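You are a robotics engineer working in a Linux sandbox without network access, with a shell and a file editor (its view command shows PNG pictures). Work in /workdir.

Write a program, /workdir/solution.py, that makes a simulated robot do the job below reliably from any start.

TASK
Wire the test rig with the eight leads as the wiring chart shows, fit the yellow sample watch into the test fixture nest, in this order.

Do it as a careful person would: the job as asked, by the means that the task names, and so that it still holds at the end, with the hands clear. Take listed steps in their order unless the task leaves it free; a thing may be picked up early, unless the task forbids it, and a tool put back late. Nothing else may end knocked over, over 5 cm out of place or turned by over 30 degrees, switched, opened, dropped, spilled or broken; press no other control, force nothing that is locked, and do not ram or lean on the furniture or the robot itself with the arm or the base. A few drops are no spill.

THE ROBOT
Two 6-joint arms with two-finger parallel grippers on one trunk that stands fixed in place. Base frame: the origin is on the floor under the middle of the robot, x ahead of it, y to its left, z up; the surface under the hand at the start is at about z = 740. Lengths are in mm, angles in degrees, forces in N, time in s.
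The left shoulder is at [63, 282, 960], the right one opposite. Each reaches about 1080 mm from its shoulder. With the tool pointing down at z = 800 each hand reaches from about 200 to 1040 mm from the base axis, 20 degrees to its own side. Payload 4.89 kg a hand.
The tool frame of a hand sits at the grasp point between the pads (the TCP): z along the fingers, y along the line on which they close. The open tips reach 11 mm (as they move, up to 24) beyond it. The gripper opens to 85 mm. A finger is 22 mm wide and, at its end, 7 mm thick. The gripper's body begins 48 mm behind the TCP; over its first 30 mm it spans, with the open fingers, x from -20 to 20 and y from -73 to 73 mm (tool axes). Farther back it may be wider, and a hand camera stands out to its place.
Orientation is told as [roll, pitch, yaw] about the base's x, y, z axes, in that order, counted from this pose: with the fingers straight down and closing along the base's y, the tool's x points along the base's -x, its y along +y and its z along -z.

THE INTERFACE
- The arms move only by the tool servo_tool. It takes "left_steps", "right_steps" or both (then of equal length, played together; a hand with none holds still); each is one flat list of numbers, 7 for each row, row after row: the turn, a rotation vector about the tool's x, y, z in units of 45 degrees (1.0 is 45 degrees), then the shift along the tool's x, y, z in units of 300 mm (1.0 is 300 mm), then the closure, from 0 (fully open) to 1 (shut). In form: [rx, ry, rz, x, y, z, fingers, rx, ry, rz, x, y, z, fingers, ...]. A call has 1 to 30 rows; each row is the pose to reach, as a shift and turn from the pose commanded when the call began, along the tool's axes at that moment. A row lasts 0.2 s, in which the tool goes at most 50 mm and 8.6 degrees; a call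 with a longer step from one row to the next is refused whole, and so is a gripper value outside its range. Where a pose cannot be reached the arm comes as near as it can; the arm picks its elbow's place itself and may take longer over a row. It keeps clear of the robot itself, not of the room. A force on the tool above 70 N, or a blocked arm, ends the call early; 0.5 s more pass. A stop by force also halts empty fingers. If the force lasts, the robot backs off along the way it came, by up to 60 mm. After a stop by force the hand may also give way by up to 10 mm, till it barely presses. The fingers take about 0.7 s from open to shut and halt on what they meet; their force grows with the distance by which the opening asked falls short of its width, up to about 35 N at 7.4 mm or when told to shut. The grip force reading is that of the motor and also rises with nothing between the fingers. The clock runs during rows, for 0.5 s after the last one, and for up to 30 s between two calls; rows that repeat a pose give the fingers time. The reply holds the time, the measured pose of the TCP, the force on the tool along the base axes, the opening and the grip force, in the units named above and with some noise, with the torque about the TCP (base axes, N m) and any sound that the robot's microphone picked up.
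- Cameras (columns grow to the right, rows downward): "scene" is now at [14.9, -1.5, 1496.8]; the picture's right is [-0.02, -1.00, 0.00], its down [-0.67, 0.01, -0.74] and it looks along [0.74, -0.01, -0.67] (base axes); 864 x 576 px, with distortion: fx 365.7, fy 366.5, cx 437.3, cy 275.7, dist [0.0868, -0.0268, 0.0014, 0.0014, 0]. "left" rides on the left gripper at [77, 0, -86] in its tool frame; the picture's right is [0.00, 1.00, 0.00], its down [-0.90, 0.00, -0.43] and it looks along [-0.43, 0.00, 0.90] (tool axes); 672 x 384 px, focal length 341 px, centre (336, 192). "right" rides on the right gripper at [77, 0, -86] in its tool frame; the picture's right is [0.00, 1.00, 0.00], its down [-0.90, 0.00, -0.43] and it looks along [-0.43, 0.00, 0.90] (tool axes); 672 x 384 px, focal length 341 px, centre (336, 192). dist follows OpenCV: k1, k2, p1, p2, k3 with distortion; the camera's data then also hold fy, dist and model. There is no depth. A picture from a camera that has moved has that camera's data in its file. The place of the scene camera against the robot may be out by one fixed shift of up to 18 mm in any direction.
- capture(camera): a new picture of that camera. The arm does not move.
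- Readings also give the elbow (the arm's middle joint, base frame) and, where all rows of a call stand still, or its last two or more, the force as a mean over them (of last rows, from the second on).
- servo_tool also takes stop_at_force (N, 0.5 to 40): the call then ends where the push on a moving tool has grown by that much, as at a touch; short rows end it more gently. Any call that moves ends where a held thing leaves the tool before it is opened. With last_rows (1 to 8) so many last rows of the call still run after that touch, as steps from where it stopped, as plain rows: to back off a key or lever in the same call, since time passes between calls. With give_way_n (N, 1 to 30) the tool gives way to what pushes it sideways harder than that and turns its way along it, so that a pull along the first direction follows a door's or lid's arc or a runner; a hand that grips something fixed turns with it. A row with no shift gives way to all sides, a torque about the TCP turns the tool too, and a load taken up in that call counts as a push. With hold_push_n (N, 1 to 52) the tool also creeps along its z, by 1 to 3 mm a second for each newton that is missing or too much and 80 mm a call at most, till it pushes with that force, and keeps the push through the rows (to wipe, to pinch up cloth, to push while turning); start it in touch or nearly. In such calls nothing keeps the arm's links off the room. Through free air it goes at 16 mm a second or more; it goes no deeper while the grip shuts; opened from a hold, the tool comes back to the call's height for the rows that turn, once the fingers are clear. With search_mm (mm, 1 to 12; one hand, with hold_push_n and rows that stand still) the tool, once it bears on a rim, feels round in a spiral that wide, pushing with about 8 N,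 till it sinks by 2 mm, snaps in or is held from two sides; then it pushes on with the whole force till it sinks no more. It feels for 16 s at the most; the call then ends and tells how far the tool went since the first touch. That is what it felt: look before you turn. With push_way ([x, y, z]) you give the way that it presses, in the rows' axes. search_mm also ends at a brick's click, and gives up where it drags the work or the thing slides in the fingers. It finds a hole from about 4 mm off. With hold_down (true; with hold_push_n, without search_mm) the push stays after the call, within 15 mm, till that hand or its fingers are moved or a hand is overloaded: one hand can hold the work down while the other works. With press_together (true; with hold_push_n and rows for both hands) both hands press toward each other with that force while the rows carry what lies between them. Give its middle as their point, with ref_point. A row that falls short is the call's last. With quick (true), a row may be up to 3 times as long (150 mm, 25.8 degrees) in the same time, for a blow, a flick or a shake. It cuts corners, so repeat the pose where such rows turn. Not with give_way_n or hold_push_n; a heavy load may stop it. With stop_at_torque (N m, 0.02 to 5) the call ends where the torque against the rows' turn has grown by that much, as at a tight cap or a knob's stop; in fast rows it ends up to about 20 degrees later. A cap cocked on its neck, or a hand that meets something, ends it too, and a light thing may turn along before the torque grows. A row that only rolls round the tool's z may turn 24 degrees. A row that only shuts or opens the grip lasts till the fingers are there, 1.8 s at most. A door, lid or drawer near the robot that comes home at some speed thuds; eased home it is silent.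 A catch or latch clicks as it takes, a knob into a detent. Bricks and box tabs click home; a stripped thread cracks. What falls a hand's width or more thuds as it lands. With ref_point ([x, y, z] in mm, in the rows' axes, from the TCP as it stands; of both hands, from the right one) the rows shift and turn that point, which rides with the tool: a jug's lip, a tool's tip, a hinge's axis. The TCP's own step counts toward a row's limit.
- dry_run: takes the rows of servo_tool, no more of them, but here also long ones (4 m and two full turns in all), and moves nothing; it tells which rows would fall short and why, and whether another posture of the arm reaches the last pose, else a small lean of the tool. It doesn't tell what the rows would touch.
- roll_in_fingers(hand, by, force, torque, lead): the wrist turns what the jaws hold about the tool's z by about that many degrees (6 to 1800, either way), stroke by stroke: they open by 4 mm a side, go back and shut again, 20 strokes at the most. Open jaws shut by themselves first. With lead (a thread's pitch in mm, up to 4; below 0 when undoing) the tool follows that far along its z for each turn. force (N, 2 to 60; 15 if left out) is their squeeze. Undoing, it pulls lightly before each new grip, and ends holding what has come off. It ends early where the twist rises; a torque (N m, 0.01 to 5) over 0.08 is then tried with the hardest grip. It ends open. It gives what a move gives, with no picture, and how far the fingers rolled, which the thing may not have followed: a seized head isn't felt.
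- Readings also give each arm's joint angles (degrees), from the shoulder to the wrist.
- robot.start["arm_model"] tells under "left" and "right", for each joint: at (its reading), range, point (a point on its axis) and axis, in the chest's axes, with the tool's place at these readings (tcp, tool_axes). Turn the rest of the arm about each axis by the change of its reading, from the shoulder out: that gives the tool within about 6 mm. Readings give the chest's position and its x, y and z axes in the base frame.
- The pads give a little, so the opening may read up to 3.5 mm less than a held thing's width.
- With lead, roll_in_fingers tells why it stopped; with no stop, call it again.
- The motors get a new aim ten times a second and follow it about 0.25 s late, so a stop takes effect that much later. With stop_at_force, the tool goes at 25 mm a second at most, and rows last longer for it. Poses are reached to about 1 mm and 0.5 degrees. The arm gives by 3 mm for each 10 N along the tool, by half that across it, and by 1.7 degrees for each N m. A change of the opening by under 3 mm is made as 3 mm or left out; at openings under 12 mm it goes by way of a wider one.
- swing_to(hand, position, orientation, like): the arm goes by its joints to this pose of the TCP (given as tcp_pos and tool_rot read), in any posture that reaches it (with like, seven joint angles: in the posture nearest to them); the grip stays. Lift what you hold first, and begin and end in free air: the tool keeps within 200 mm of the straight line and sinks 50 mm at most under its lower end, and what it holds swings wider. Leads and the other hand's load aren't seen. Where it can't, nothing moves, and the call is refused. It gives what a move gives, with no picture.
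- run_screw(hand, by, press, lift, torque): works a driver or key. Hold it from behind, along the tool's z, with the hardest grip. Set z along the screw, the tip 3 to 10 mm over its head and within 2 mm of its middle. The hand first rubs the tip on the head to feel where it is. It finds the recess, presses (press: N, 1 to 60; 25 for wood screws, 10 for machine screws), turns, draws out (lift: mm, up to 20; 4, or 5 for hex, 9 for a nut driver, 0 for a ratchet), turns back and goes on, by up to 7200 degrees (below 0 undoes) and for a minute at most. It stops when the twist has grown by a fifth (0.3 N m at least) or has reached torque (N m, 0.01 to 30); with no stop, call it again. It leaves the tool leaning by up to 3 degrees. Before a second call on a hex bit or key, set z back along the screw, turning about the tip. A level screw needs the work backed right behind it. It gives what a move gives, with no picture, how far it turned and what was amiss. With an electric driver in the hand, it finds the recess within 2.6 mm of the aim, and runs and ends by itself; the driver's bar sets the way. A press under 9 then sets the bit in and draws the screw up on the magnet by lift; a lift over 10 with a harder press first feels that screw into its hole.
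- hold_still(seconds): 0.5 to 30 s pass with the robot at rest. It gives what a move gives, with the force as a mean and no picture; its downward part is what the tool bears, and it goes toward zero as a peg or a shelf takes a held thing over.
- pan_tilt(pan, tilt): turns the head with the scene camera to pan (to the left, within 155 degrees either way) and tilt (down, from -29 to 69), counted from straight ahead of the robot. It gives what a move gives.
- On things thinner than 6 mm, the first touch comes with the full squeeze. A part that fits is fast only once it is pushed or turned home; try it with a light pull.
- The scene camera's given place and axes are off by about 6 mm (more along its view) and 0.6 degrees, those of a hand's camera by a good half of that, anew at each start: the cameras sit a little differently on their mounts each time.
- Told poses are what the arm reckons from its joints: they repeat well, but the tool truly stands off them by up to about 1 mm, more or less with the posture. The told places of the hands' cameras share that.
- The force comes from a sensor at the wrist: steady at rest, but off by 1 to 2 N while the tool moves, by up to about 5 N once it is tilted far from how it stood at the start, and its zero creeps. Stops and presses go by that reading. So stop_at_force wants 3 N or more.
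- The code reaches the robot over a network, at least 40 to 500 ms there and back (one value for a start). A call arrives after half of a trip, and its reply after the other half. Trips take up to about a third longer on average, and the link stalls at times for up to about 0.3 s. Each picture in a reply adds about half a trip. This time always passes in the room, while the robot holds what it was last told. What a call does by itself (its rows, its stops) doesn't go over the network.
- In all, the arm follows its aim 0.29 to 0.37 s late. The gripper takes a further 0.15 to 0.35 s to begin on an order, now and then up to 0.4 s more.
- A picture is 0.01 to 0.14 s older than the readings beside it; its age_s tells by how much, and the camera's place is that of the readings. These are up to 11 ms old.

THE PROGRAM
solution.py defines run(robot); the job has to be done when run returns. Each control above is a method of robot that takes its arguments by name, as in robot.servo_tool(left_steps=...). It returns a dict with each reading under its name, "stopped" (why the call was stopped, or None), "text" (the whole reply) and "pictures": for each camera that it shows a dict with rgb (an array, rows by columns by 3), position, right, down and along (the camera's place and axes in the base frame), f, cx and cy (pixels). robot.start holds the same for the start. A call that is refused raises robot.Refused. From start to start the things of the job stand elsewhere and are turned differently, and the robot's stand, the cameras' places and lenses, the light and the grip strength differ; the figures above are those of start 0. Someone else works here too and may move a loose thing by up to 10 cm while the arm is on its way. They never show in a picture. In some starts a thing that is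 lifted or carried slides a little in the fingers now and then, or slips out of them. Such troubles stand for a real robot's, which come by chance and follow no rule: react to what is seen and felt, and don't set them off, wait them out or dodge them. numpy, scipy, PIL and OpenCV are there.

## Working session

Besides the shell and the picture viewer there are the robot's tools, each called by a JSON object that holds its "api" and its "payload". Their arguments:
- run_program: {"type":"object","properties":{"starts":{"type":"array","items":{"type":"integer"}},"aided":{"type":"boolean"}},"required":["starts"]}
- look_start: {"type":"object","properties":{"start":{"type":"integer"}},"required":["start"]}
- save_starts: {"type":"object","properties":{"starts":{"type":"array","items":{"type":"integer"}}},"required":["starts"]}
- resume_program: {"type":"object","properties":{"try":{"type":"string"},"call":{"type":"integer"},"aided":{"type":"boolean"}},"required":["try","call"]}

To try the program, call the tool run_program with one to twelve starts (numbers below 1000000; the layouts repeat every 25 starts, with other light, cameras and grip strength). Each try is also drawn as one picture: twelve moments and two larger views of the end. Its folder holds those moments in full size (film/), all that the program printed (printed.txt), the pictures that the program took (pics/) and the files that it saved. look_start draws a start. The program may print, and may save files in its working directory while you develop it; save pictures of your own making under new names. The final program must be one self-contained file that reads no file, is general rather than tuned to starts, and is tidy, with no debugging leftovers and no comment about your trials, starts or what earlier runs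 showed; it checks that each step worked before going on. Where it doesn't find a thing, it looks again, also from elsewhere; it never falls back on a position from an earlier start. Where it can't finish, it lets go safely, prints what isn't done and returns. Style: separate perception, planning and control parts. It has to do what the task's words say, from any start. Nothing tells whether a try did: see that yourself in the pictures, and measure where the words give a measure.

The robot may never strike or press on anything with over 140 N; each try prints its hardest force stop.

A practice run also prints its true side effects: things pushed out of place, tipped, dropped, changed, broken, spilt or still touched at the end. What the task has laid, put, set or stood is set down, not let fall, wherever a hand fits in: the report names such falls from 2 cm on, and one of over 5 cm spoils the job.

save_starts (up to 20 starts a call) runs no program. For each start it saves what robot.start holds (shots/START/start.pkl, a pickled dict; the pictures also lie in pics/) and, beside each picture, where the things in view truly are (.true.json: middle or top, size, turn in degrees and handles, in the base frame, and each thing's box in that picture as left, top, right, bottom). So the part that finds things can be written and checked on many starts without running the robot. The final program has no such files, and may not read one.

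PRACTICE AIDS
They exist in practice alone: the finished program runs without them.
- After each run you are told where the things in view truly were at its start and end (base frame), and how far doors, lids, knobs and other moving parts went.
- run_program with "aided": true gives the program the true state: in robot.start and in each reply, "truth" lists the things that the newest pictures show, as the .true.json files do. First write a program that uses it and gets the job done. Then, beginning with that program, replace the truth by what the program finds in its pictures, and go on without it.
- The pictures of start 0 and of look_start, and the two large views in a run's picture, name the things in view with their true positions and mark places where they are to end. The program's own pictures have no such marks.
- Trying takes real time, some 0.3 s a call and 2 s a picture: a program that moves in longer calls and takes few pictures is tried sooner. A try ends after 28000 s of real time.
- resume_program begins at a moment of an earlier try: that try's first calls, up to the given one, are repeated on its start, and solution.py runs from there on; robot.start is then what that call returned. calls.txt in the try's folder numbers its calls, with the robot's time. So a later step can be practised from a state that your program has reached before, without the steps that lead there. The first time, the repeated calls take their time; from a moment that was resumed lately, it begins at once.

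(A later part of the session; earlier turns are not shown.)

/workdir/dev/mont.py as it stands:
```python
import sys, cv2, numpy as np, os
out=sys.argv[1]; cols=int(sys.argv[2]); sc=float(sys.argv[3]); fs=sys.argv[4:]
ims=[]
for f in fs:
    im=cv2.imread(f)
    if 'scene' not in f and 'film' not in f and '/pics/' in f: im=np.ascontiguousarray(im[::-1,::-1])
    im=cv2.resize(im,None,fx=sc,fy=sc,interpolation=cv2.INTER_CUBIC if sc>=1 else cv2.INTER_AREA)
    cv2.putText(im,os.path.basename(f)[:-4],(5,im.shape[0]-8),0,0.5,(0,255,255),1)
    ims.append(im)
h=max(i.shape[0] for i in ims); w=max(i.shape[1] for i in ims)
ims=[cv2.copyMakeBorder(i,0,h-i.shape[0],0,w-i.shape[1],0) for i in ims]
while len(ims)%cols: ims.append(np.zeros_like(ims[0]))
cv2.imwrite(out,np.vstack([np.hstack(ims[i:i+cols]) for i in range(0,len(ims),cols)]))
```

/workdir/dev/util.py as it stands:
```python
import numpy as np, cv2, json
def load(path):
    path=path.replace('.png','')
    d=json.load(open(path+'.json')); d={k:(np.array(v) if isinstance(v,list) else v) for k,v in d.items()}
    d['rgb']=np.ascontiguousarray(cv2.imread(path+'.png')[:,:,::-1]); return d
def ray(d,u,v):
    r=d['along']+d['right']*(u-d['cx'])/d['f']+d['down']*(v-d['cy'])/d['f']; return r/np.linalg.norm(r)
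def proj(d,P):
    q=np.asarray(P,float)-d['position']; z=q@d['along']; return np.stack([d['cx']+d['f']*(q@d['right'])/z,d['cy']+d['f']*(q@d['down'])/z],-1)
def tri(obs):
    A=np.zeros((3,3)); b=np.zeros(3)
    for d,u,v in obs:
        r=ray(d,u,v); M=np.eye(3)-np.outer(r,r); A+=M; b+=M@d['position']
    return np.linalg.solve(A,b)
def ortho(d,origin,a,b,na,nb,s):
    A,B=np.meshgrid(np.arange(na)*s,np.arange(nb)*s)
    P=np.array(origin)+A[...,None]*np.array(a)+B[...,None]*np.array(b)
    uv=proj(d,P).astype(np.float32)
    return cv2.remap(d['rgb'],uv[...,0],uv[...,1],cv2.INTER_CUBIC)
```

View /workdir/tmp/a.png

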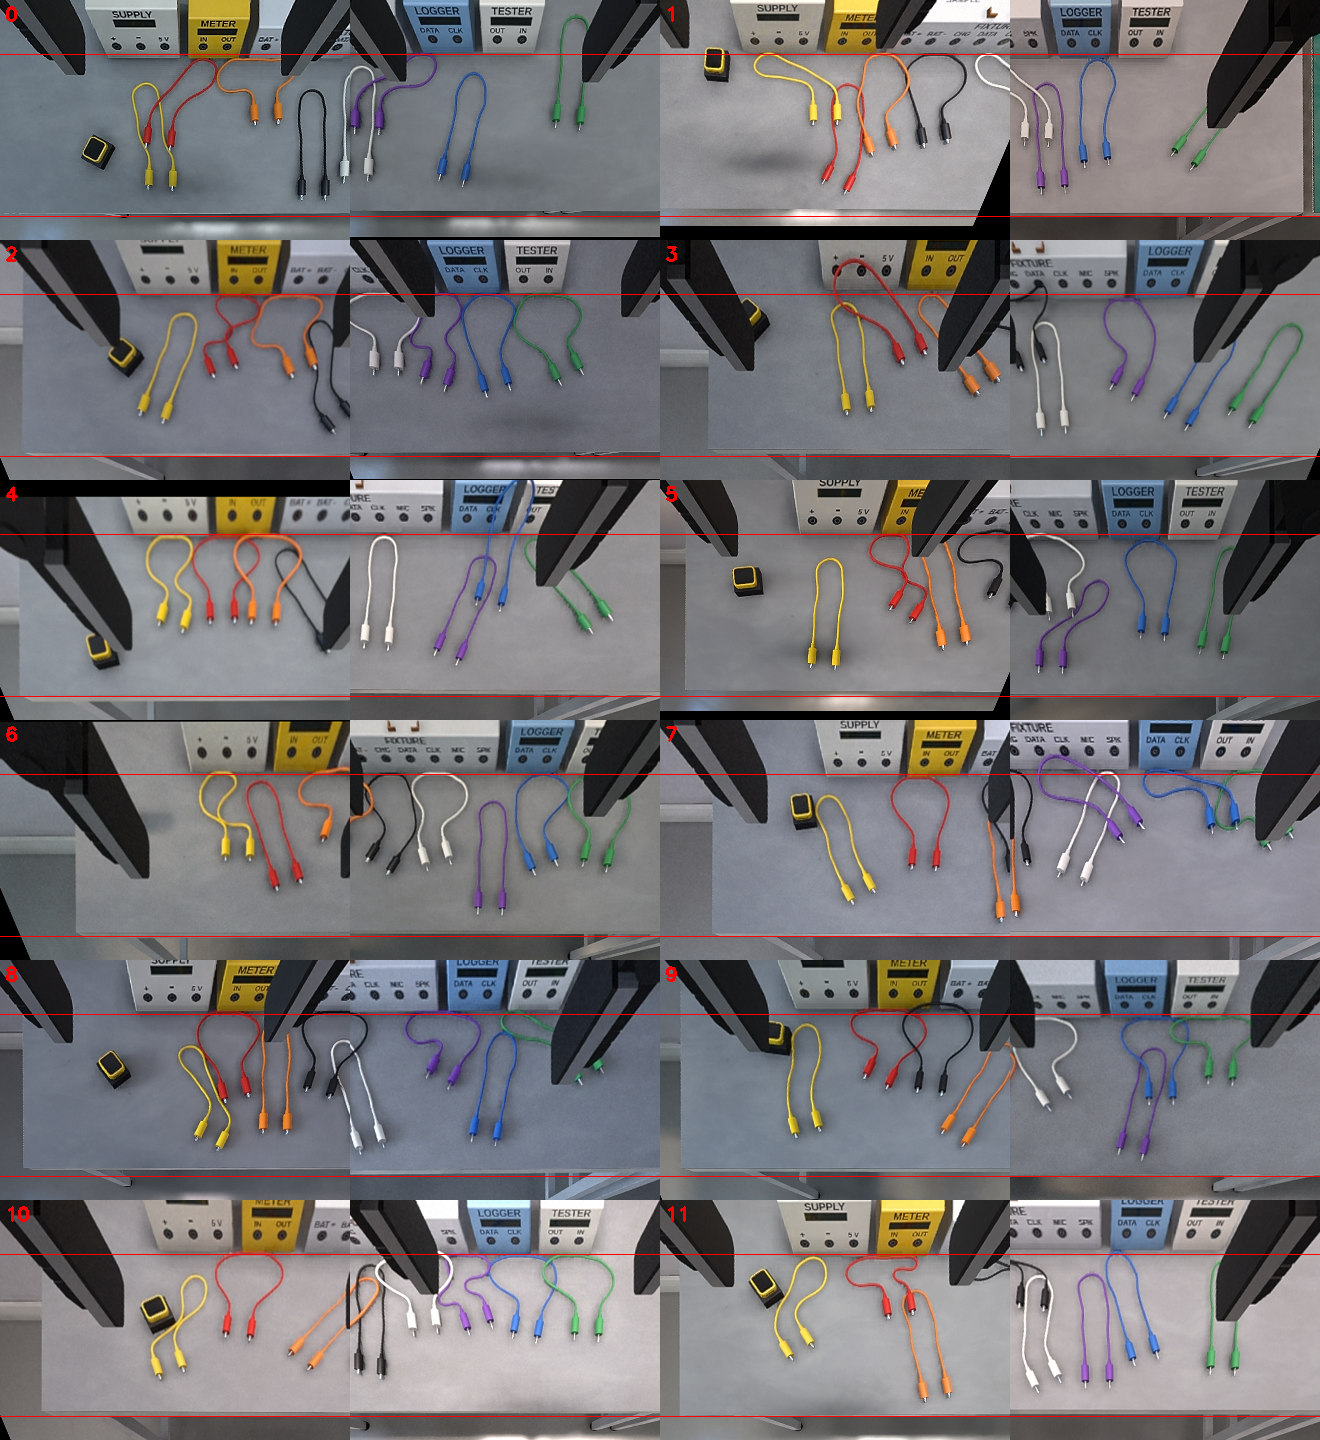

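```bash
cd /workdir; cat > dev/xbase.py <<'EOF'
import numpy as np, cv2, json, pickle, time
from scipy.spatial.transform import Rotation as Rot
np.set_printoptions(suppress=True, precision=2, linewidth=200)
DOWN = np.diag([-1.0, 1.0, -1.0])
UP=np.array([0,0,1.])
def unit(v): return np.asarray(v,float)/np.linalg.norm(v)
def rot(axis,deg): return Rot.from_rotvec(unit(axis)*deg,degrees=True).as_matrix()
def pose(p,R):
    T=np.eye(4); T[:3,:3]=R; T[:3,3]=p; return T
def tool(yaw, pitch=0.0, roll=0.0):
    return rot([0,0,1],yaw)@rot([1,0,0],roll)@rot([0,1,0],-pitch)@DOWN
def inv(T): return np.linalg.inv(T)
def trans(v): return pose(v,np.eye(3))
class Kin:
    def __init__(s,m,chest):
        P=np.array(m['point']); A=np.array(m['axis']); tcp=np.array(m['tcp']); z=np.array(m['tool_axes'])[2]
        n=A[1]; flat=lambda v: v-n*(v@n)
        s.base=np.array([P[0][0],P[0][1],P[1][2]])+chest
        s.upper=np.linalg.norm(flat(P[3]-P[1])); s.fore=np.linalg.norm(flat(P[4]-P[3]))
        s.d6=(tcp-P[5])@z; w=tcp-s.d6*z
        s.d5=np.linalg.norm(flat(w-P[4])); s.side=(w-P[0])@n
    def solve(s,T):
        z=T[:3,2]; w=T[:3,3]-s.d6*z-s.base
        h=np.arctan2(w[1],w[0])-np.arcsin(s.side/np.hypot(w[0],w[1]))
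        n=np.array([-np.sin(h),np.cos(h),0]); a=unit(np.cross(z,n))
        d=np.linalg.norm(w-s.side*n-s.d5*a)
        roll=np.degrees(np.arctan2(-T[:3,1]@a,T[:3,1]@np.cross(a,z)))
        return s.upper+s.fore-d, roll
class Arm:
    def __init__(s, robot, side):
        st=robot.start
        s.r=robot; s.side=side; s.read(st); s.T=s.M.copy(); s.grip=1-min(85,s.width)/85
        if 'arm_model' in st: s.kin=Kin(st['arm_model'][side],np.array(st['chest position']))
        else: s.kin=Kin(pickle.load(open('/workdir/shots/0/start.pkl','rb'))['arm_model'][side],np.array([0,0,960.]))
    def read(s, st):
        s.st=st; k=s.side+'_'
        s.M=pose(st[k+'tcp_pos'],Rot.from_euler('xyz',st[k+'tool_rot'],degrees=True).as_matrix()@DOWN); s.width=st[k+'width']; s.F=np.array(st[k+'wrist_force']); s.q=st[k+'joint angles']; s.gf=st[k+'grasp_force']
    def rows(s, poses):
        out=[]
        for T in poses:
            D=inv(s.T)@T
            out+=list(Rot.from_matrix(D[:3,:3]).as_rotvec(degrees=True)/45)+list(D[:3,3]/300)+[s.grip]
        return [float(x) for x in out]
    def report(s,tag=''):
        print(tag,s.side,'t',s.st['time'],'at',s.M[:3,3],'err',np.round((s.M-s.T)[:3,3],1),np.round(Rot.from_matrix(s.M[:3,:3]@s.T[:3,:3].T).as_rotvec(degrees=True),1),'w',s.width,'gf',s.gf,'F',s.F,'q',s.q[3],s.q[6],'kin',np.round(s.kin.solve(s.M),1), [l for l in s.st['text'].split('\n') if not l.startswith(('left','right','chest','head','time'))])
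    def go(s, way=None, width=None, step=40, turn=8, hold=0, tag='', **kw):
        way=[s.T] if way is None else (way if isinstance(way,list) else [way])
        if width is not None: s.grip=float(np.clip(1-width/85,0,1))
        poses=[]; A=s.T
        for B in way:
            rv=Rot.from_matrix(A[:3,:3].T@B[:3,:3]).as_rotvec(degrees=True); d=B[:3,3]-A[:3,3]
            n=int(max(1,np.ceil(np.linalg.norm(d)/step),np.ceil(np.linalg.norm(rv)/turn)))
            poses+=[pose(A[:3,3]+d*i/n, A[:3,:3]@Rot.from_rotvec(rv*i/n,degrees=True).as_matrix()) for i in range(1,n+1)]
            A=B
        poses+=[poses[-1]]*hold
        prev=s.kin.solve(s.T)[1]
        for T in poses:
            m,r=s.kin.solve(T)
            assert m>2 and abs(r)<174 and abs(r-prev)<60,('unreachable',T,m,r)
            prev=r
        while poses:
            part,poses=poses[:20],poses[20:]
            st=s.r.servo_tool(**{s.side+'_steps':s.rows(part)},**kw)
            s.read(st)
            if st['stopped']:
                s.T=s.M.copy(); print('STOP',st['stopped']); break
            s.T=part[-1]
        s.report(tag)
        if np.linalg.norm((s.M-s.T)[:3,3])>8: s.T=s.M.copy(); print('rebased')
        return st
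    def still(s,t=0.5):
        s.read(s.r.hold_still(seconds=t)); s.report('still')
    def look(s):
        r=s.r.capture(camera=s.side); return r
    def swing(s,B,n=8,lift=0):
        """turn the way the wrist allows"""
        A=s.T; ra=s.kin.solve(A)[1]; rb=s.kin.solve(B)[1]; way=[]
        for t in np.linspace(0,1,n+1)[1:]:
            z=unit(A[:3,2]*(1-t)+B[:3,2]*t); y=unit(np.cross(z,[-1,0,0])); T=pose(A[:3,3]*(1-t)+B[:3,3]*t+UP*lift*np.sin(np.pi*t),np.array([np.cross(y,z),y,z]).T)
            r=s.kin.solve(T)[1]; T[:3,:3]=T[:3,:3]@rot([0,0,-1],ra*(1-t)+rb*t-r); way.append(T)
        return way
EOF
python3 - <<'EOF'
import sys; sys.path.insert(0,'/workdir/dev')
from xbase import *
st=pickle.load(open('/workdir/shots/0/start.pkl','rb'))
for side in ['left','right']:
    k=Kin(st['arm_model'][side],np.array(st['chest position'])); print(vars(k))
    print(k.solve(pose(st[side+'_tcp_pos'],tool(0))), k.solve(pose(st[side+'_tcp_pos'],tool(30))), st[side+'_joint angles'])
k=Kin(st['arm_model']['left'],np.array(st['chest position']))
print(k.solve(pose([830.5,99.5,810.2],tool(0,40))), 'q 85, 12.8')
print(k.solve(pose([915,44.5,886.6],tool(0,6.2))), 'q 5, 16')
print('insertion: margin, roll')
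for y in [470,400,350,300,250,200,100,0,-50,-100]:
    out=[]
    for th in [0,5,10,15,20]:
        R=tool(180,-th); p=np.array([887,y,768])-18*R[:,2]
        out.append(np.round(k.solve(pose(p,R)),0))
    for ph in [-20,-10,10,20]:
        R=tool(180,-10,ph); p=np.array([887,y,768])-18*R[:,2]
        out.append(np.round(k.solve(pose(p,R)),0))
    print(y,*out)
print('pick')
for y in [400,200,100,0,-50,-100]:
  for x in [780,820]:
    out=[]
    for th in [0,5,10,15,20]:
        R=tool(0,-th); p=np.array([x,y,747+30])-18*R[:,2]
        out.append(np.round(k.solve(pose(p,R)),0))
    print(x,y,*out)
EOF
```

```text
{'base': array([ 60. , 419.8, 959.9]), 'upper': np.float64(425.00909100038734), 'fore': np.float64(391.9745189103829), 'd6': np.float64(242.03), 'd5': np.float64(100.00784017359813), 'side': np.float64(-133.96077164560003)}
(np.float64(199.62169900335846), np.float64(-1.2767244180938866)) (np.float64(199.62169900335846), np.float64(28.72327558190611)) [-1.2, 14.2, 0.0, 81.9, 96.1, 90.0, -1.2]
{'base': array([  60. , -420.2,  959.9]), 'upper': np.float64(424.9394950020092), 'fore': np.float64(391.9868615073391), 'd6': np.float64(241.99966), 'd5': np.float64(100.03004674868986), 'side': np.float64(134.03300544602038)}
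(np.float64(220.63251120412656), np.float64(-1.9786027195623739)) (np.float64(220.63251120412656), np.float64(28.021397280437622)) [2.0, 17.7, 0.0, 86.4, 104.1, 90.0, 2.0]
(np.float64(213.99854647713835), np.float64(12.68463064168629)) q 85, 12.8
(np.float64(1.26126474542923), np.float64(15.805749898039462)) q 5, 16
insertion: margin, roll
470 [ 96. 167.] [119. 167.] [142. 167.] [163. 167.] [183. 167.] [143. 169.] [143. 168.] [138. 165.] [133. 163.]
400 [ 97. 172.] [121. 172.] [143. 172.] [165. 172.] [185. 172.] [137. 174.] [141. 173.] [144. 170.] [142. 168.]
350 [ 95. 176.] [118. 175.] [140. 175.] [162. 175.] [182. 175.] [129. 178.] [135. 177.] [144. 174.] [145. 172.]
300 [ 89. 179.] [112. 179.] [134. 179.] [155. 179.] [175. 179.] [ 117. -178.] [ 127. -180.] [140. 177.] [144. 176.]
250 [  80. -178.] [ 103. -177.] [ 125. -177.] [ 146. -177.] [ 165. -177.] [ 103. -174.] [ 115. -176.] [ 134. -179.] [140. 180.]
200 [  69. -174.] [  91. -174.] [ 113. -174.] [ 133. -174.] [ 152. -174.] [  86. -171.] [ 100. -172.] [ 124. -175.] [ 133. -177.]
100 [  38. -168.] [  59. -167.] [  80. -167.] [ 100. -167.] [ 118. -167.] [  44. -164.] [  63. -166.] [  96. -168.] [ 109. -169.]
0 [  -4. -161.] [  17. -161.] [  37. -161.] [  56. -161.] [  73. -161.] [  -7. -157.] [  16. -159.] [  57. -162.] [  74. -162.]
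-50 [ -27. -158.] [  -7. -158.] [  12. -158.] [  30. -158.] [  47. -158.] [ -35. -154.] [ -11. -156.] [  34. -159.] [  53. -159.]
-100 [ -53. -156.] [ -34. -155.] [ -15. -155.] [   3. -155.] [  19. -155.] [ -65. -151.] [ -40. -154.] [   8. -156.] [  29. -156.]
pick
780 400 [204.  -9.] [180.  -9.] [156.  -8.] [131.  -8.] [107.  -8.]
820 400 [164.  -9.] [140.  -8.] [115.  -8.] [91. -8.] [66. -7.]
780 200 [172.   7.] [148.   7.] [125.   6.] [101.   6.] [77.  6.]
820 200 [133.   6.] [110.   6.] [86.  6.] [62.  6.] [38.  5.]
780 100 [136.  14.] [114.  14.] [92. 13.] [69. 13.] [46. 12.]
820 100 [99. 13.] [77. 13.] [54. 13.] [31. 12.] [ 8. 11.]
780 0 [90. 21.] [69. 20.] [48. 20.] [26. 19.] [ 5. 18.]
820 0 [55. 20.] [34. 19.] [13. 19.] [-9. 18.] [-31.  17.]
780 -50 [64. 24.] [44. 23.] [23. 23.] [ 2. 22.] [-19.  21.]
820 -50 [30. 23.] [ 9. 22.] [-12.  22.] [-33.  21.] [-54.  20.]
780 -100 [35. 27.] [16. 26.] [-4. 26.] [-25.  25.] [-45.  23.]
820 -100 [ 2. 26.] [-18.  25.] [-38.  24.] [-59.  24.] [-79.  22.]
```

```bash
cd /workdir; cat dev/xbase.py > solution.py; cat >> solution.py <<'EOF'
def run(robot):
    L=Arm(robot,'left'); R=Arm(robot,'right')
    L.go(pose([650,120,950],tool(0)),width=14); L.still(); L.still()
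    R.go(pose([620,-130,1080],tool(90,64.5))); R.look()
    L.go(width=30); R.look()
    L.go(pose([650,120,950],tool(90)),width=14); R.look()
    L.go(width=30); R.look()
    L.go(width=85); R.look()
    R.go(pose([600,-300,1000],tool(0)))
    print(robot.dry_run(left_steps=L.rows([pose([650,120,950],tool(90+a)) for a in (30,60,62,63,64,65,66,67,68,70,75)]))['text'])
    # table touch
    for w in (14,22,30,0):
        L.go(pose([690,230,800],tool(0)),width=w)
        L.go(pose([690,230,772],tool(0)))
        L.go(pose([690,230,755],tool(0)),step=1.5,stop_at_force=4,tag='touch'); L.still()
    L.go(pose([690,230,850],tool(0)),width=85)
    for p,R_ in [([780,330,850],tool(0,35)),([800,270,810],tool(25,45)),([800,270,810],tool(-25,45)),([860,250,870],tool(0,5)),([800,100,820],tool(0,45)),([860,100,850],tool(20,10)),([840,200,800],tool(0,20,20)),([840,200,800],tool(0,20,-20))]:
        L.go(pose(p,R_),hold=2); L.look()
EOF
```

```text
(no output)
```

{"api": "run_program", "payload": {"starts": [0]}}

```text
start 0: the program ran to its end; ended at 65 s after 48 calls; force stops 0; side effects: none; picture: runs/003_start0/film.png
truly, at the start (base frame, mm): red lead middle [840.0, 303.0, 744.0]; red plug middle [753.0, 372.0, 747.0], turned -97.0 degrees; red plug middle [748.0, 329.0, 747.0], turned -97.0 degrees; black lead middle [763.0, 65.0, 743.0]; black plug middle [657.0, 88.0, 747.0], turned -91.0 degrees; black plug middle [656.0, 44.0, 747.0], turned -91.0 degrees; yellow lead middle [778.0, 366.0, 743.0]; yellow plug middle [675.0, 370.0, 747.0], turned -92.0 degrees; yellow plug middle [674.0, 326.0, 747.0], turned -92.0 degrees; orange lead middle [868.0, 170.0, 743.0]; orange plug middle [795.0, 175.0, 747.0], turned -86.0 degrees;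 orange plug middle [797.0, 131.0, 747.0], turned -86.0 degrees; blue lead middle [788.0, -214.0, 743.0]; blue plug middle [687.0, -169.0, 747.0], turned -103.0 degrees; blue plug middle [677.0, -212.0, 747.0], turned -103.0 degrees; white lead middle [797.0, -19.0, 743.0]
truly, at the end (base frame, mm): red lead middle [840.0, 303.0, 744.0]; red plug middle [753.0, 372.0, 747.0], turned -97.0 degrees; red plug middle [748.0, 329.0, 747.0], turned -97.0 degrees; black lead middle [763.0, 65.0, 743.0]; black plug middle [657.0, 88.0, 747.0], turned -91.0 degrees; black plug middle [656.0, 44.0, 747.0], turned -91.0 degrees; yellow lead middle [778.0, 366.0, 743.0]; yellow plug middle [675.0, 370.0, 747.0], turned -92.0 degrees; yellow plug middle [674.0, 326.0, 747.0], turned -92.0 degrees; orange lead middle [868.0, 170.0, 743.0]; orange plug middle [795.0, 175.0, 747.0], turned -86.0 degrees; orange plug middle [797.0, 131.0, 747.0], turned -86.0 degrees; blue lead middle [788.0, -214.0, 743.0]; blue plug middle [687.0, -169.0, 747.0], turned -103.0 degrees; blue plug middle [677.0, -212.0, 747.0], turned -103.0 degrees; white lead middle [797.0, -19.0, 743.0]
63.6] err [0. 0. 0.] [0. 0. 0.] w 30.3 gf 0.0 F [ 0.2 -0.6  1.7] q 96.1 5.1 kin [270.7   5.1] ["stopped in row 8 (left hand): the force on the tool changed by as much as was asked; the commanded pose now lies on the row's line, as far along as the tool got"]
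still left t 39.0 at [690.1 229.8 763.6] err [0. 0. 0.] [-0.1 -0.   0. ] w 30.3 gf 0.2 F [ 0.1 -0.6  1.4] q 96.1 5.1 kin [270.9   5.1] []
 left t 40.7 at [690.1 230.2 799.8] err [ 0.1  0.2 -0.2] [-0.1  0.  -0.4] w 0.0 gf 28.1 F [ 0.  -0.5  1. ] q 95.4 4.6 kin [266.8   4.6] []
 left t 41.6 at [689.5 230.3 772.3] err [-0.5  0.3  0.3] [-0.1  0.1 -0.4] w 0.0 gf 28.5 F [-0.8 -0.1  1.2] q 96.1 4.6 kin [270.4   4.6] []
STOP stopped in row 8 (left hand): the force on the tool changed by as much as was asked; the commanded pose now lies on the row's line, as far along as the tool got
touch left t 43.8 at [689.3 230.4 764. ] err [0. 0. 0.] [0. 0. 0.] w 0.0 gf 27.6 F [-0.2  0.   1.7] q 96.3 4.6 kin [271.8   4.6] ["stopped in row 8 (left hand): the force on the tool changed by as much as was asked; the commanded pose now lies on the row's line, as far along as the tool got"]
still left t 44.9 at [689.3 230.4 764. ] err [0. 0. 0.] [0. 0. 0.] w 0.0 gf 28.0 F [-0.4  0.2  1.4] q 96.3 4.6 kin [271.8   4.6] []
 left t 46.2 at [690.2 230.1 849.7] err [ 0.2  0.1 -0.3] [-0.1 -0.2  0.1] w 84.7 gf 0.0 F [-0.6 -0.2  0.7] q 93.8 5.0 kin [257.9   5.1] []
 left t 48.4 at [779.7 330.3 849.9] err [-0.3  0.3 -0.1] [-0.1  0.1  0. ] w 84.7 gf 0.1 F [-1.4 -0.3  1.5] q 106.2 -3.5 kin [325.5  -3.6] []
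 left t 50.4 at [800.1 269.8 809.8] err [ 0.1 -0.2 -0.2] [ 0.  -0.1  0.1] w 84.7 gf 0.0 F [-0.4  1.4  0.6] q 98.0 25.2 kin [280.6  25.1] []
 left t 53.1 at [800.  270.8 810.1] err [0.  0.8 0.1] [-0.  -0.1  0.2] w 84.7 gf 0.0 F [-1.2 -0.3  2.1] q 104.6 -22.5 kin [316.6 -22.5] []
 left t 55.6 at [860.3 250.5 870.1] err [0.3 0.5 0.1] [0.3 0.  0.2] w 84.7 gf 0.0 F [-0.8  0.3  0.4] q 61.7 2.9 kin [115.6   2.9] []
 left t 58.0 at [800.6 100.  819.8] err [ 0.6  0.  -0.2] [-0.1  0.1  0.3] w 84.7 gf 0.0 F [-0.1  0.8  1.8] q 91.9 12.9 kin [248.6  12.9] []
 left t 60.5 at [860.2 100.1 849.8] err [ 0.2  0.1 -0.2] [0.3 0.  0.1] w 84.7 gf 0.1 F [-0.5 -0.4  0.8] q 53.1 34.1 kin [86.5 34.1] []
 left t 62.6 at [840.4 200.2 800.2] err [0.4 0.2 0.2] [-0.1  0.2  0.2] w 84.7 gf 0.2 F [0.  0.2 0.1] q 74.2 6.2 kin [165.2   6.2] []
 left t 64.9 at [840.5 200.1 800.4] err [0.5 0.1 0.4] [0.3 0.1 0.1] w 84.7 gf 0.1 F [-0.6 -0.7  2.3] q 84.1 7.9 kin [210.2   7.8] []
```

```bash
cd /workdir/runs/003_start0; cut -c1-220 printed.txt | head -48; ls pics | grep png | tr '\n' ' '; cd /workdir; python3 dev/mont.py tmp/a.png 2 1.1 $(ls runs/003_start0/pics/*_right.png | tail -5)
```

```text
 left t 2.0 at [650.  119.9 950.4] err [ 0.  -0.1  0.4] [ 0.2  0.2 -0. ] w 14.4 gf 0.1 F [ 0.  -0.2  0.9] q 86.4 15.4 kin [220.3  15.3] []
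still left t 3.0 at [650.  120.  950.4] err [0.  0.  0.4] [ 0.1  0.1 -0. ] w 14.4 gf 0.1 F [-0.4  0.   1.1] q 86.4 15.3 kin [221.   15.3] []
still left t 4.1 at [650.  120.  950.4] err [0.  0.  0.4] [ 0.1  0.1 -0. ] w 14.4 gf 0.1 F [-0.7  0.   1.1] q 86.4 15.3 kin [221.   15.3] []
 right t 7.7 at [ 620.  -130.  1079.8] err [ 0.   0.  -0.2] [ 0.1 -0.1 -0.1] w 85.1 gf 0.1 F [ 0.4  2.1 -0.4] q 102.3 -104.7 kin [303.5 104.6] []
 left t 9.1 at [650.  119.9 950.4] err [ 0.  -0.1  0.4] [ 0.1  0.1 -0. ] w 30.3 gf 0.1 F [-0.3 -0.1  0.9] q 86.4 15.3 kin [220.9  15.3] []
 left t 12.4 at [650.  119.8 950.4] err [ 0.  -0.2  0.4] [-0.2  0.1 -0.1] w 14.4 gf 0.0 F [-0.4  0.4  0.8] q 86.5 105.1 kin [221.5 105.1] []
 left t 13.8 at [650.  119.8 950.5] err [ 0.  -0.2  0.5] [-0.2  0.1 -0.1] w 30.3 gf 0.1 F [-0.1  0.   0.9] q 86.5 105.1 kin [221.5 105.1] []
 left t 15.9 at [650.  119.8 950.4] err [ 0.  -0.2  0.4] [-0.2  0.1 -0.1] w 85.1 gf 0.1 F [-0.2  0.2  1. ] q 86.5 105.1 kin [221.5 105.1] []
 right t 19.6 at [ 600.3 -299.8 1000.3] err [0.3 0.2 0.3] [-0.2 -0.1 -0.1] w 85.1 gf 0.0 F [ 0.2 -0.2 -0.4] q 101.0 -1.3 kin [296.9   1.3] []
left hand would fall short: row 11 (row 11: joint 6 at its end (1 is at the shoulder); short by 1.0 mm and 5.0 degrees; another posture of the arm reaches the last pose)
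 left t 22.8 at [690.3 229.9 799.8] err [ 0.3 -0.1 -0.2] [-0.1  0.1  0. ] w 14.4 gf 0.0 F [ 0.3 -0.5  1.2] q 95.3 5.0 kin [266.   5.] []
 left t 23.8 at [690.3 229.8 772.3] err [ 0.3 -0.2  0.3] [-0.1  0.1  0.1] w 14.4 gf 0.0 F [ 0.1 -0.4  0.9] q 96.0 5.1 kin [269.4   5.1] []
STOP stopped in row 8 (left hand): the force on the tool changed by as much as was asked; the commanded pose now lies on the row's line, as far along as the tool got
touch left t 26.0 at [690.1 229.7 764.3] err [0. 0. 0.] [0. 0. 0.] w 14.4 gf 0.1 F [ 0.  -0.4  1.5] q 96.1 5.1 kin [270.6   5.1] ["stopped in row 8 (left hand): the force on the tool changed by as much as was asked; the 
still left t 27.0 at [690.1 229.8 764.4] err [0.  0.1 0.1] [-0.1 -0.   0. ] w 14.4 gf 0.0 F [ 0.1 -0.4  1.5] q 96.1 5.1 kin [270.8   5.1] []
 left t 28.7 at [689.9 229.9 800. ] err [-0.1 -0.1  0. ] [-0.1 -0.   0.1] w 22.6 gf 0.0 F [-0.3  0.1  0.5] q 95.4 5.1 kin [266.8   5.1] []
 left t 29.7 at [690.4 229.9 772.4] err [ 0.4 -0.1  0.4] [-0.1  0.1  0.1] w 22.6 gf 0.0 F [-0.3 -0.3  1.2] q 96.0 5.1 kin [269.4   5.1] []
STOP stopped in row 9 (left hand): the force on the tool changed by as much as was asked; the commanded pose now lies on the row's line, as far along as the tool got
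touch left t 32.0 at [690.2 229.9 764.2] err [0. 0. 0.] [0. 0. 0.] w 22.6 gf 0.3 F [-0.1 -0.3  2. ] q 96.1 5.1 kin [270.6   5.1] ["stopped in row 9 (left hand): the force on the tool changed by as much as was asked; the 
still left t 33.1 at [690.2 229.9 764.2] err [0. 0. 0.] [-0.1 -0.   0. ] w 22.6 gf 0.1 F [ 0.  -0.7  1.3] q 96.1 5.1 kin [270.7   5.1] []
 left t 34.7 at [689.9 230.1 799.5] err [-0.1  0.1 -0.5] [-0.1 -0.   0.1] w 30.3 gf 0.1 F [ 0.  -0.2  0.2] q 95.4 5.1 kin [267.    5.1] []
 left t 35.7 at [690.2 230.  772. ] err [0.2 0.  0. ] [-0.1  0.1  0.1] w 30.3 gf 0.0 F [-0.4  0.   0.9] q 96.0 5.1 kin [269.6   5.1] []
STOP stopped in row 8 (left hand): the force on the tool changed by as much as was asked; the commanded pose now lies on the row's line, as far along as the tool got
touch left t 37.9 at [690.1 229.8 763.6] err [0. 0. 0.] [0. 0. 0.] w 30.3 gf 0.0 F [ 0.2 -0.6  1.7] q 96.1 5.1 kin [270.7   5.1] ["stopped in row 8 (left hand): the force on the tool changed by as much as was asked; the 
still left t 39.0 at [690.1 229.8 763.6] err [0. 0. 0.] [-0.1 -0.   0. ] w 30.3 gf 0.2 F [ 0.1 -0.6  1.4] q 96.1 5.1 kin [270.9   5.1] []
 left t 40.7 at [690.1 230.2 799.8] err [ 0.1  0.2 -0.2] [-0.1  0.  -0.4] w 0.0 gf 28.1 F [ 0.  -0.5  1. ] q 95.4 4.6 kin [266.8   4.6] []
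 left t 41.6 at [689.5 230.3 772.3] err [-0.5  0.3  0.3] [-0.1  0.1 -0.4] w 0.0 gf 28.5 F [-0.8 -0.1  1.2] q 96.1 4.6 kin [270.4   4.6] []
STOP stopped in row 8 (left hand): the force on the tool changed by as much as was asked; the commanded pose now lies on the row's line, as far along as the tool got
touch left t 43.8 at [689.3 230.4 764. ] err [0. 0. 0.] [0. 0. 0.] w 0.0 gf 27.6 F [-0.2  0.   1.7] q 96.3 4.6 kin [271.8   4.6] ["stopped in row 8 (left hand): the force on the tool changed by as much as was asked; the 
still left t 44.9 at [689.3 230.4 764. ] err [0. 0. 0.] [0. 0. 0.] w 0.0 gf 28.0 F [-0.4  0.2  1.4] q 96.3 4.6 kin [271.8   4.6] []
 left t 46.2 at [690.2 230.1 849.7] err [ 0.2  0.1 -0.3] [-0.1 -0.2  0.1] w 84.7 gf 0.0 F [-0.6 -0.2  0.7] q 93.8 5.0 kin [257.9   5.1] []
 left t 48.4 at [779.7 330.3 849.9] err [-0.3  0.3 -0.1] [-0.1  0.1  0. ] w 84.7 gf 0.1 F [-1.4 -0.3  1.5] q 106.2 -3.5 kin [325.5  -3.6] []
 left t 50.4 at [800.1 269.8 809.8] err [ 0.1 -0.2 -0.2] [ 0.  -0.1  0.1] w 84.7 gf 0.0 F [-0.4  1.4  0.6] q 98.0 25.2 kin [280.6  25.1] []
 left t 53.1 at [800.  270.8 810.1] err [0.  0.8 0.1] [-0.  -0.1  0.2] w 84.7 gf 0.0 F [-1.2 -0.3  2.1] q 104.6 -22.5 kin [316.6 -22.5] []
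 left t 55.6 at [860.3 250.5 870.1] err [0.3 0.5 0.1] [0.3 0.  0.2] w 84.7 gf 0.0 F [-0.8  0.3  0.4] q 61.7 2.9 kin [115.6   2.9] []
 left t 58.0 at [800.6 100.  819.8] err [ 0.6  0.  -0.2] [-0.1  0.1  0.3] w 84.7 gf 0.0 F [-0.1  0.8  1.8] q 91.9 12.9 kin [248.6  12.9] []
 left t 60.5 at [860.2 100.1 849.8] err [ 0.2  0.1 -0.2] [0.3 0.  0.1] w 84.7 gf 0.1 F [-0.5 -0.4  0.8] q 53.1 34.1 kin [86.5 34.1] []
 left t 62.6 at [840.4 200.2 800.2] err [0.4 0.2 0.2] [-0.1  0.2  0.2] w 84.7 gf 0.2 F [0.  0.2 0.1] q 74.2 6.2 kin [165.2   6.2] []
 left t 64.9 at [840.5 200.1 800.4] err [0.5 0.1 0.4] [0.3 0.1 0.1] w 84.7 gf 0.1 F [-0.6 -0.7  2.3] q 84.1 7.9 kin [210.2   7.8] []
000_left.png 000_right.png 000_scene.png 006_right.png 008_right.png 010_right.png 013_right.png 015_right.png 041_left.png 044_left.png 046_left.png 049_left.png 051_left.png 053_left.png 056_left.png 058_left.png 
```

View /workdir/tmp/a.png

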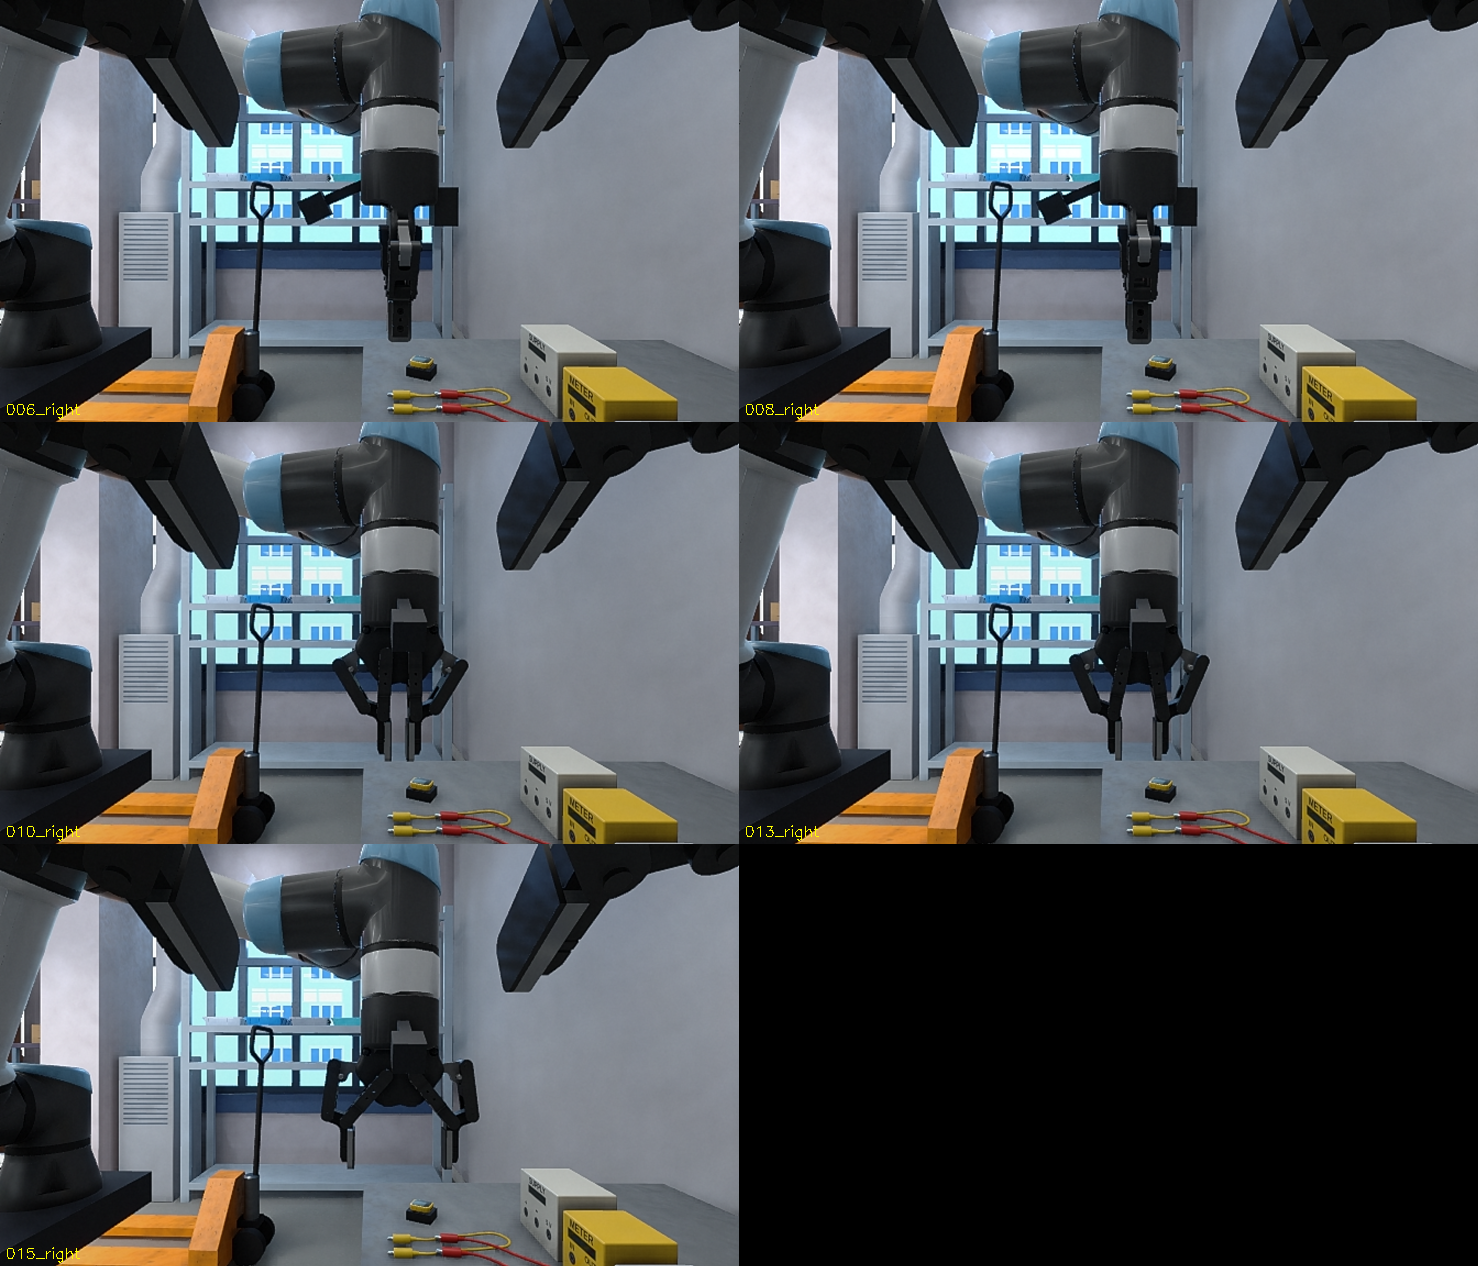

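```bash
cd /workdir; cat > dev/t_sock.py <<'EOF'
import sys,glob; sys.path.insert(0,'/workdir/dev')
from util import *
from scipy.optimize import least_squares
from scipy.spatial.transform import Rotation as Rot
np.set_printoptions(suppress=True, precision=2, linewidth=200)
OFF=np.array([387,345,303,236,194,126,84,42,0,-42,-84,-126,-194,-236,-303,-345.])
S=np.array([[900,38+o,765] for o in OFF],float)
s=0.4; n=91
g=(np.arange(61)-30)*s; rr=np.hypot(*np.meshgrid(g,g)); tmpl=np.clip((rr-8)/1.0+.5,0,1).astype(np.float32)
obs=[]; tiles=[]
for f in sorted(glob.glob('runs/003_start0/pics/0[45]*_left.png')):
    d=load(f); row=[]
    for i,P in enumerate(S):
        uv=proj(d,P)
        if not(15<uv[0]<657 and 15<uv[1]<369): continue
        im=ortho(d,P+np.array([0,1,1])*s*(n//2),[0,-1,0],[0,0,-1],n,n,s)
        G=im.astype(np.float32).mean(2); r=cv2.matchTemplate(G,tmpl,cv2.TM_CCOEFF_NORMED)
        _,m,_,(a,b)=cv2.minMaxLoc(r)
        if m<0.85 or min(a,b)==0 or max(a,b)==30: continue
        da=(r[b,a-1]-r[b,a+1])/(2*(r[b,a-1]-2*r[b,a]+r[b,a+1])); db=(r[b-1,a]-r[b+1,a])/(2*(r[b-1,a]-2*r[b,a]+r[b+1,a]))
        Q=P+np.array([0,-(a+da-15)*s,-(b+db-15)*s]); obs.append((d,i,proj(d,Q),m)); tiles.append(im)
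print(len(obs)); ids=sorted(set(o[1] for o in obs)); print(ids)
def corr(d,c):
    R=np.array([d['right'],d['down'],d['along']]).T; R2=R@Rot.from_rotvec(c[3:6],degrees=True).as_matrix()
    return dict(d,position=d['position']+R@c[:3],right=R2[:,0],down=R2[:,1],along=R2[:,2],f=d['f']*(1+c[6]/100))
for fw in (1000,0.3):
    def res(x):
        P=x[7:].reshape(-1,3); return np.concatenate([proj(corr(d,x[:7]),P[ids.index(i)])-uv for d,i,uv,m in obs]+[[x[6]*fw]])
    r=least_squares(res,np.concatenate([np.zeros(7),S[ids].ravel()]),loss='soft_l1',f_scale=.5)
    print(r.x[:7],'rms',np.sqrt(np.mean(r.fun**2)),'sd',np.sqrt(np.diag(np.linalg.inv(r.jac.T@r.jac)))[:7]*.4); print(r.x[7:].reshape(-1,3))
while len(tiles)%12: tiles.append(tiles[0]*0)
cv2.imwrite('tmp/a.png',cv2.resize(np.vstack([np.hstack(tiles[i:i+12]) for i in range(0,len(tiles),12)])[:,:,::-1],None,fx=1.3,fy=1.3))
EOF
python3 dev/t_sock.py
```

```text
49
[0, 1, 2, 3, 4, 5, 6, 7, 8, 9, 10, 11]
[-1.89  3.68 -3.97 -0.27 -0.29 -0.08  0.  ] rms 0.1928633313672673 sd [0.39 0.47 0.19 0.1  0.07 0.04 0.  ]
[[899.69 422.44 770.28]
 [899.9  380.57 769.95]
 [899.94 338.59 769.91]
 [900.02 271.64 769.82]
 [900.1  229.67 769.8 ]
 [900.24 161.72 769.65]
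 [900.28 119.67 769.56]
 [900.42  77.72 769.44]
 [900.44  35.6  769.39]
 [900.56  -6.44 769.27]
 [900.34 -48.1  769.38]
 [899.84 -89.8  769.53]]
[-1.82  3.66 -5.48 -0.31 -0.33 -0.08  0.75] rms 0.16934174965897197 sd [0.38 0.46 0.75 0.1  0.07 0.04 0.36]
[[899.92 422.27 770.24]
 [900.14 380.59 769.96]
 [900.08 338.52 769.97]
 [900.22 271.54 769.87]
 [900.29 229.61 769.85]
 [900.37 161.59 769.76]
 [900.44 119.64 769.63]
 [900.51  77.67 769.55]
 [900.61  35.53 769.46]
 [900.72  -6.57 769.33]
 [900.43 -48.28 769.51]
 [901.4  -91.15 769.24]]
```

View /workdir/tmp/a.png

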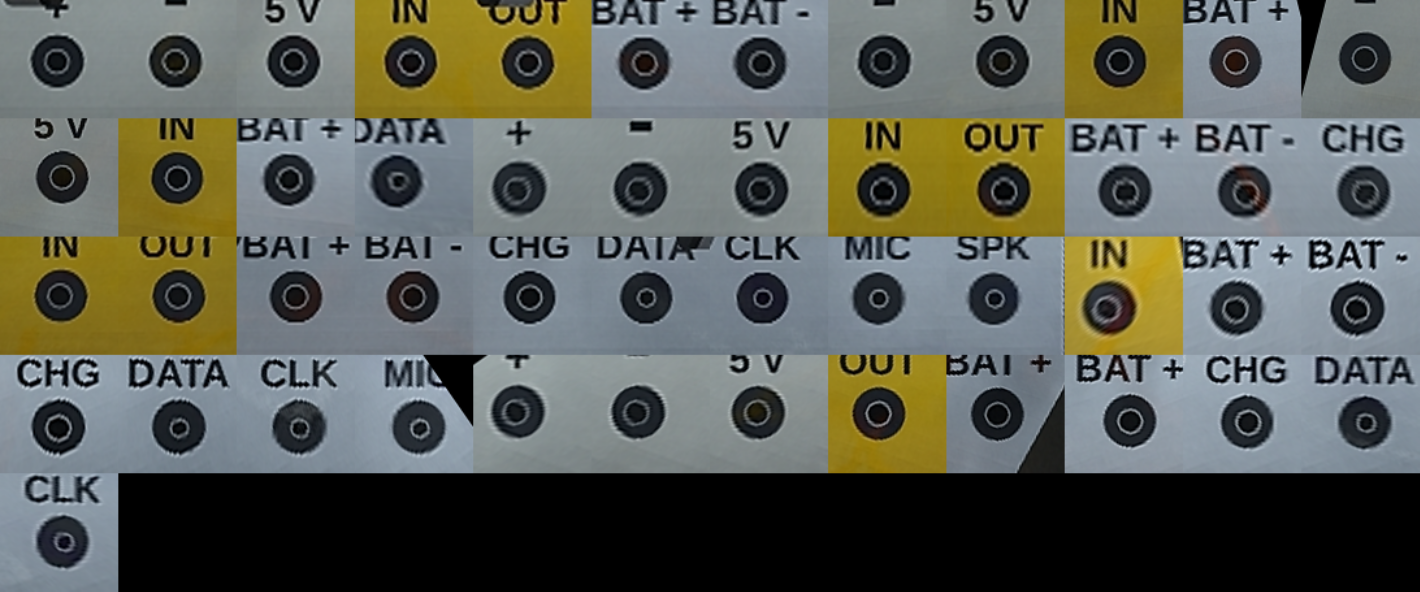

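```bash
cd /workdir; cat dev/xbase.py > solution.py; cat >> solution.py <<'EOF'
SY=dict(zip('S+ S- S5 MI MO B+ B- CHG DATA CLK MIC SPK LD LC TO TI'.split(),35.5+np.array([387,345,303,236,194,126,84,42,0,-42,-84,-126,-194,-236,-303,-345.])))
def plugs(robot,colour):
    r=robot.capture(camera='left')
    return [t for t in r['truth'] if t['name']==colour+' plug'], r
def pick(A,t,th):
    h=t['yaw']-90; d=np.array([np.cos(np.radians(h)),np.sin(np.radians(h)),0]); c=np.array(t['centre'])-11*d; c[2]=747
    for dh in (0,2,-2,4,-4,6,-6,8,-8):
        R=tool(h+dh,th)
        if abs(A.kin.solve(pose(c-17*R[:,2],R))[1])<172.5: break
    G=pose(c-17*R[:,2],R); H=trans([0,0,50])@G
    A.go(trans([0,0,max(0,820-A.T[2,3])])@A.T)
    A.go(A.swing(H),width=28); A.look()
    A.go(trans([0,0,8])@G)
    A.go(trans([0,0,-4])@G,step=1.5,stop_at_force=4,tag='touch')
    A.go(trans([0,0,0.7])@A.T)
    A.go(width=0,hold=2,tag='grip')
    P=inv(A.M)@pose(c,rot([0,0,1],h+dh)); print('plug in hand',P[:3,3])
    A.go(trans([0,0,40])@A.T); A.look()
    return P
def bring(A,P,name,off=(0,0)):
    S=pose([900.2-17-18-4,SY[name]+off[0],770+off[1]],np.eye(3))@inv(P)
    A.go(A.swing(trans([-30,0,20])@S)); A.look()
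    A.go(S,hold=1); A.look()
    return S
def run(robot):
    L=Arm(robot,'left'); R=Arm(robot,'right')
    R.go(pose([600,-330,1000],tool(0)))
    L.go(pose([700,300,900],tool(0)))
    ps,_=plugs(robot,'red'); print(ps)
    P=pick(L,ps[1],5); S=bring(L,P,'MI')
    for k in range(2,32,2):
        L.go(trans([k,0,0])@S,hold=2,tag='push %d'%k)
        if abs(L.F[0])>45: break
    L.look()
    L.go(L.M.copy(),hold=1); L.go(width=26,hold=2); L.go(trans([-10,0,50])@L.T); L.look()
    ps,_=plugs(robot,'red'); print(ps)
    P=pick(L,ps[0],5); S=bring(L,P,'S+',(2,1.5))
    L.go(hold=2,hold_push_n=35,search_mm=4,push_way=[float(v) for v in P[:3,0]],tag='search'); L.look()
    L.go(L.M.copy(),hold=1); L.go(width=26,hold=2); L.go(trans([-10,0,50])@L.T); L.look()
    L.go(pose([760,330,900],tool(0,10))); ps,_=plugs(robot,'red'); print(ps)
EOF
```

```text
(no output)
```

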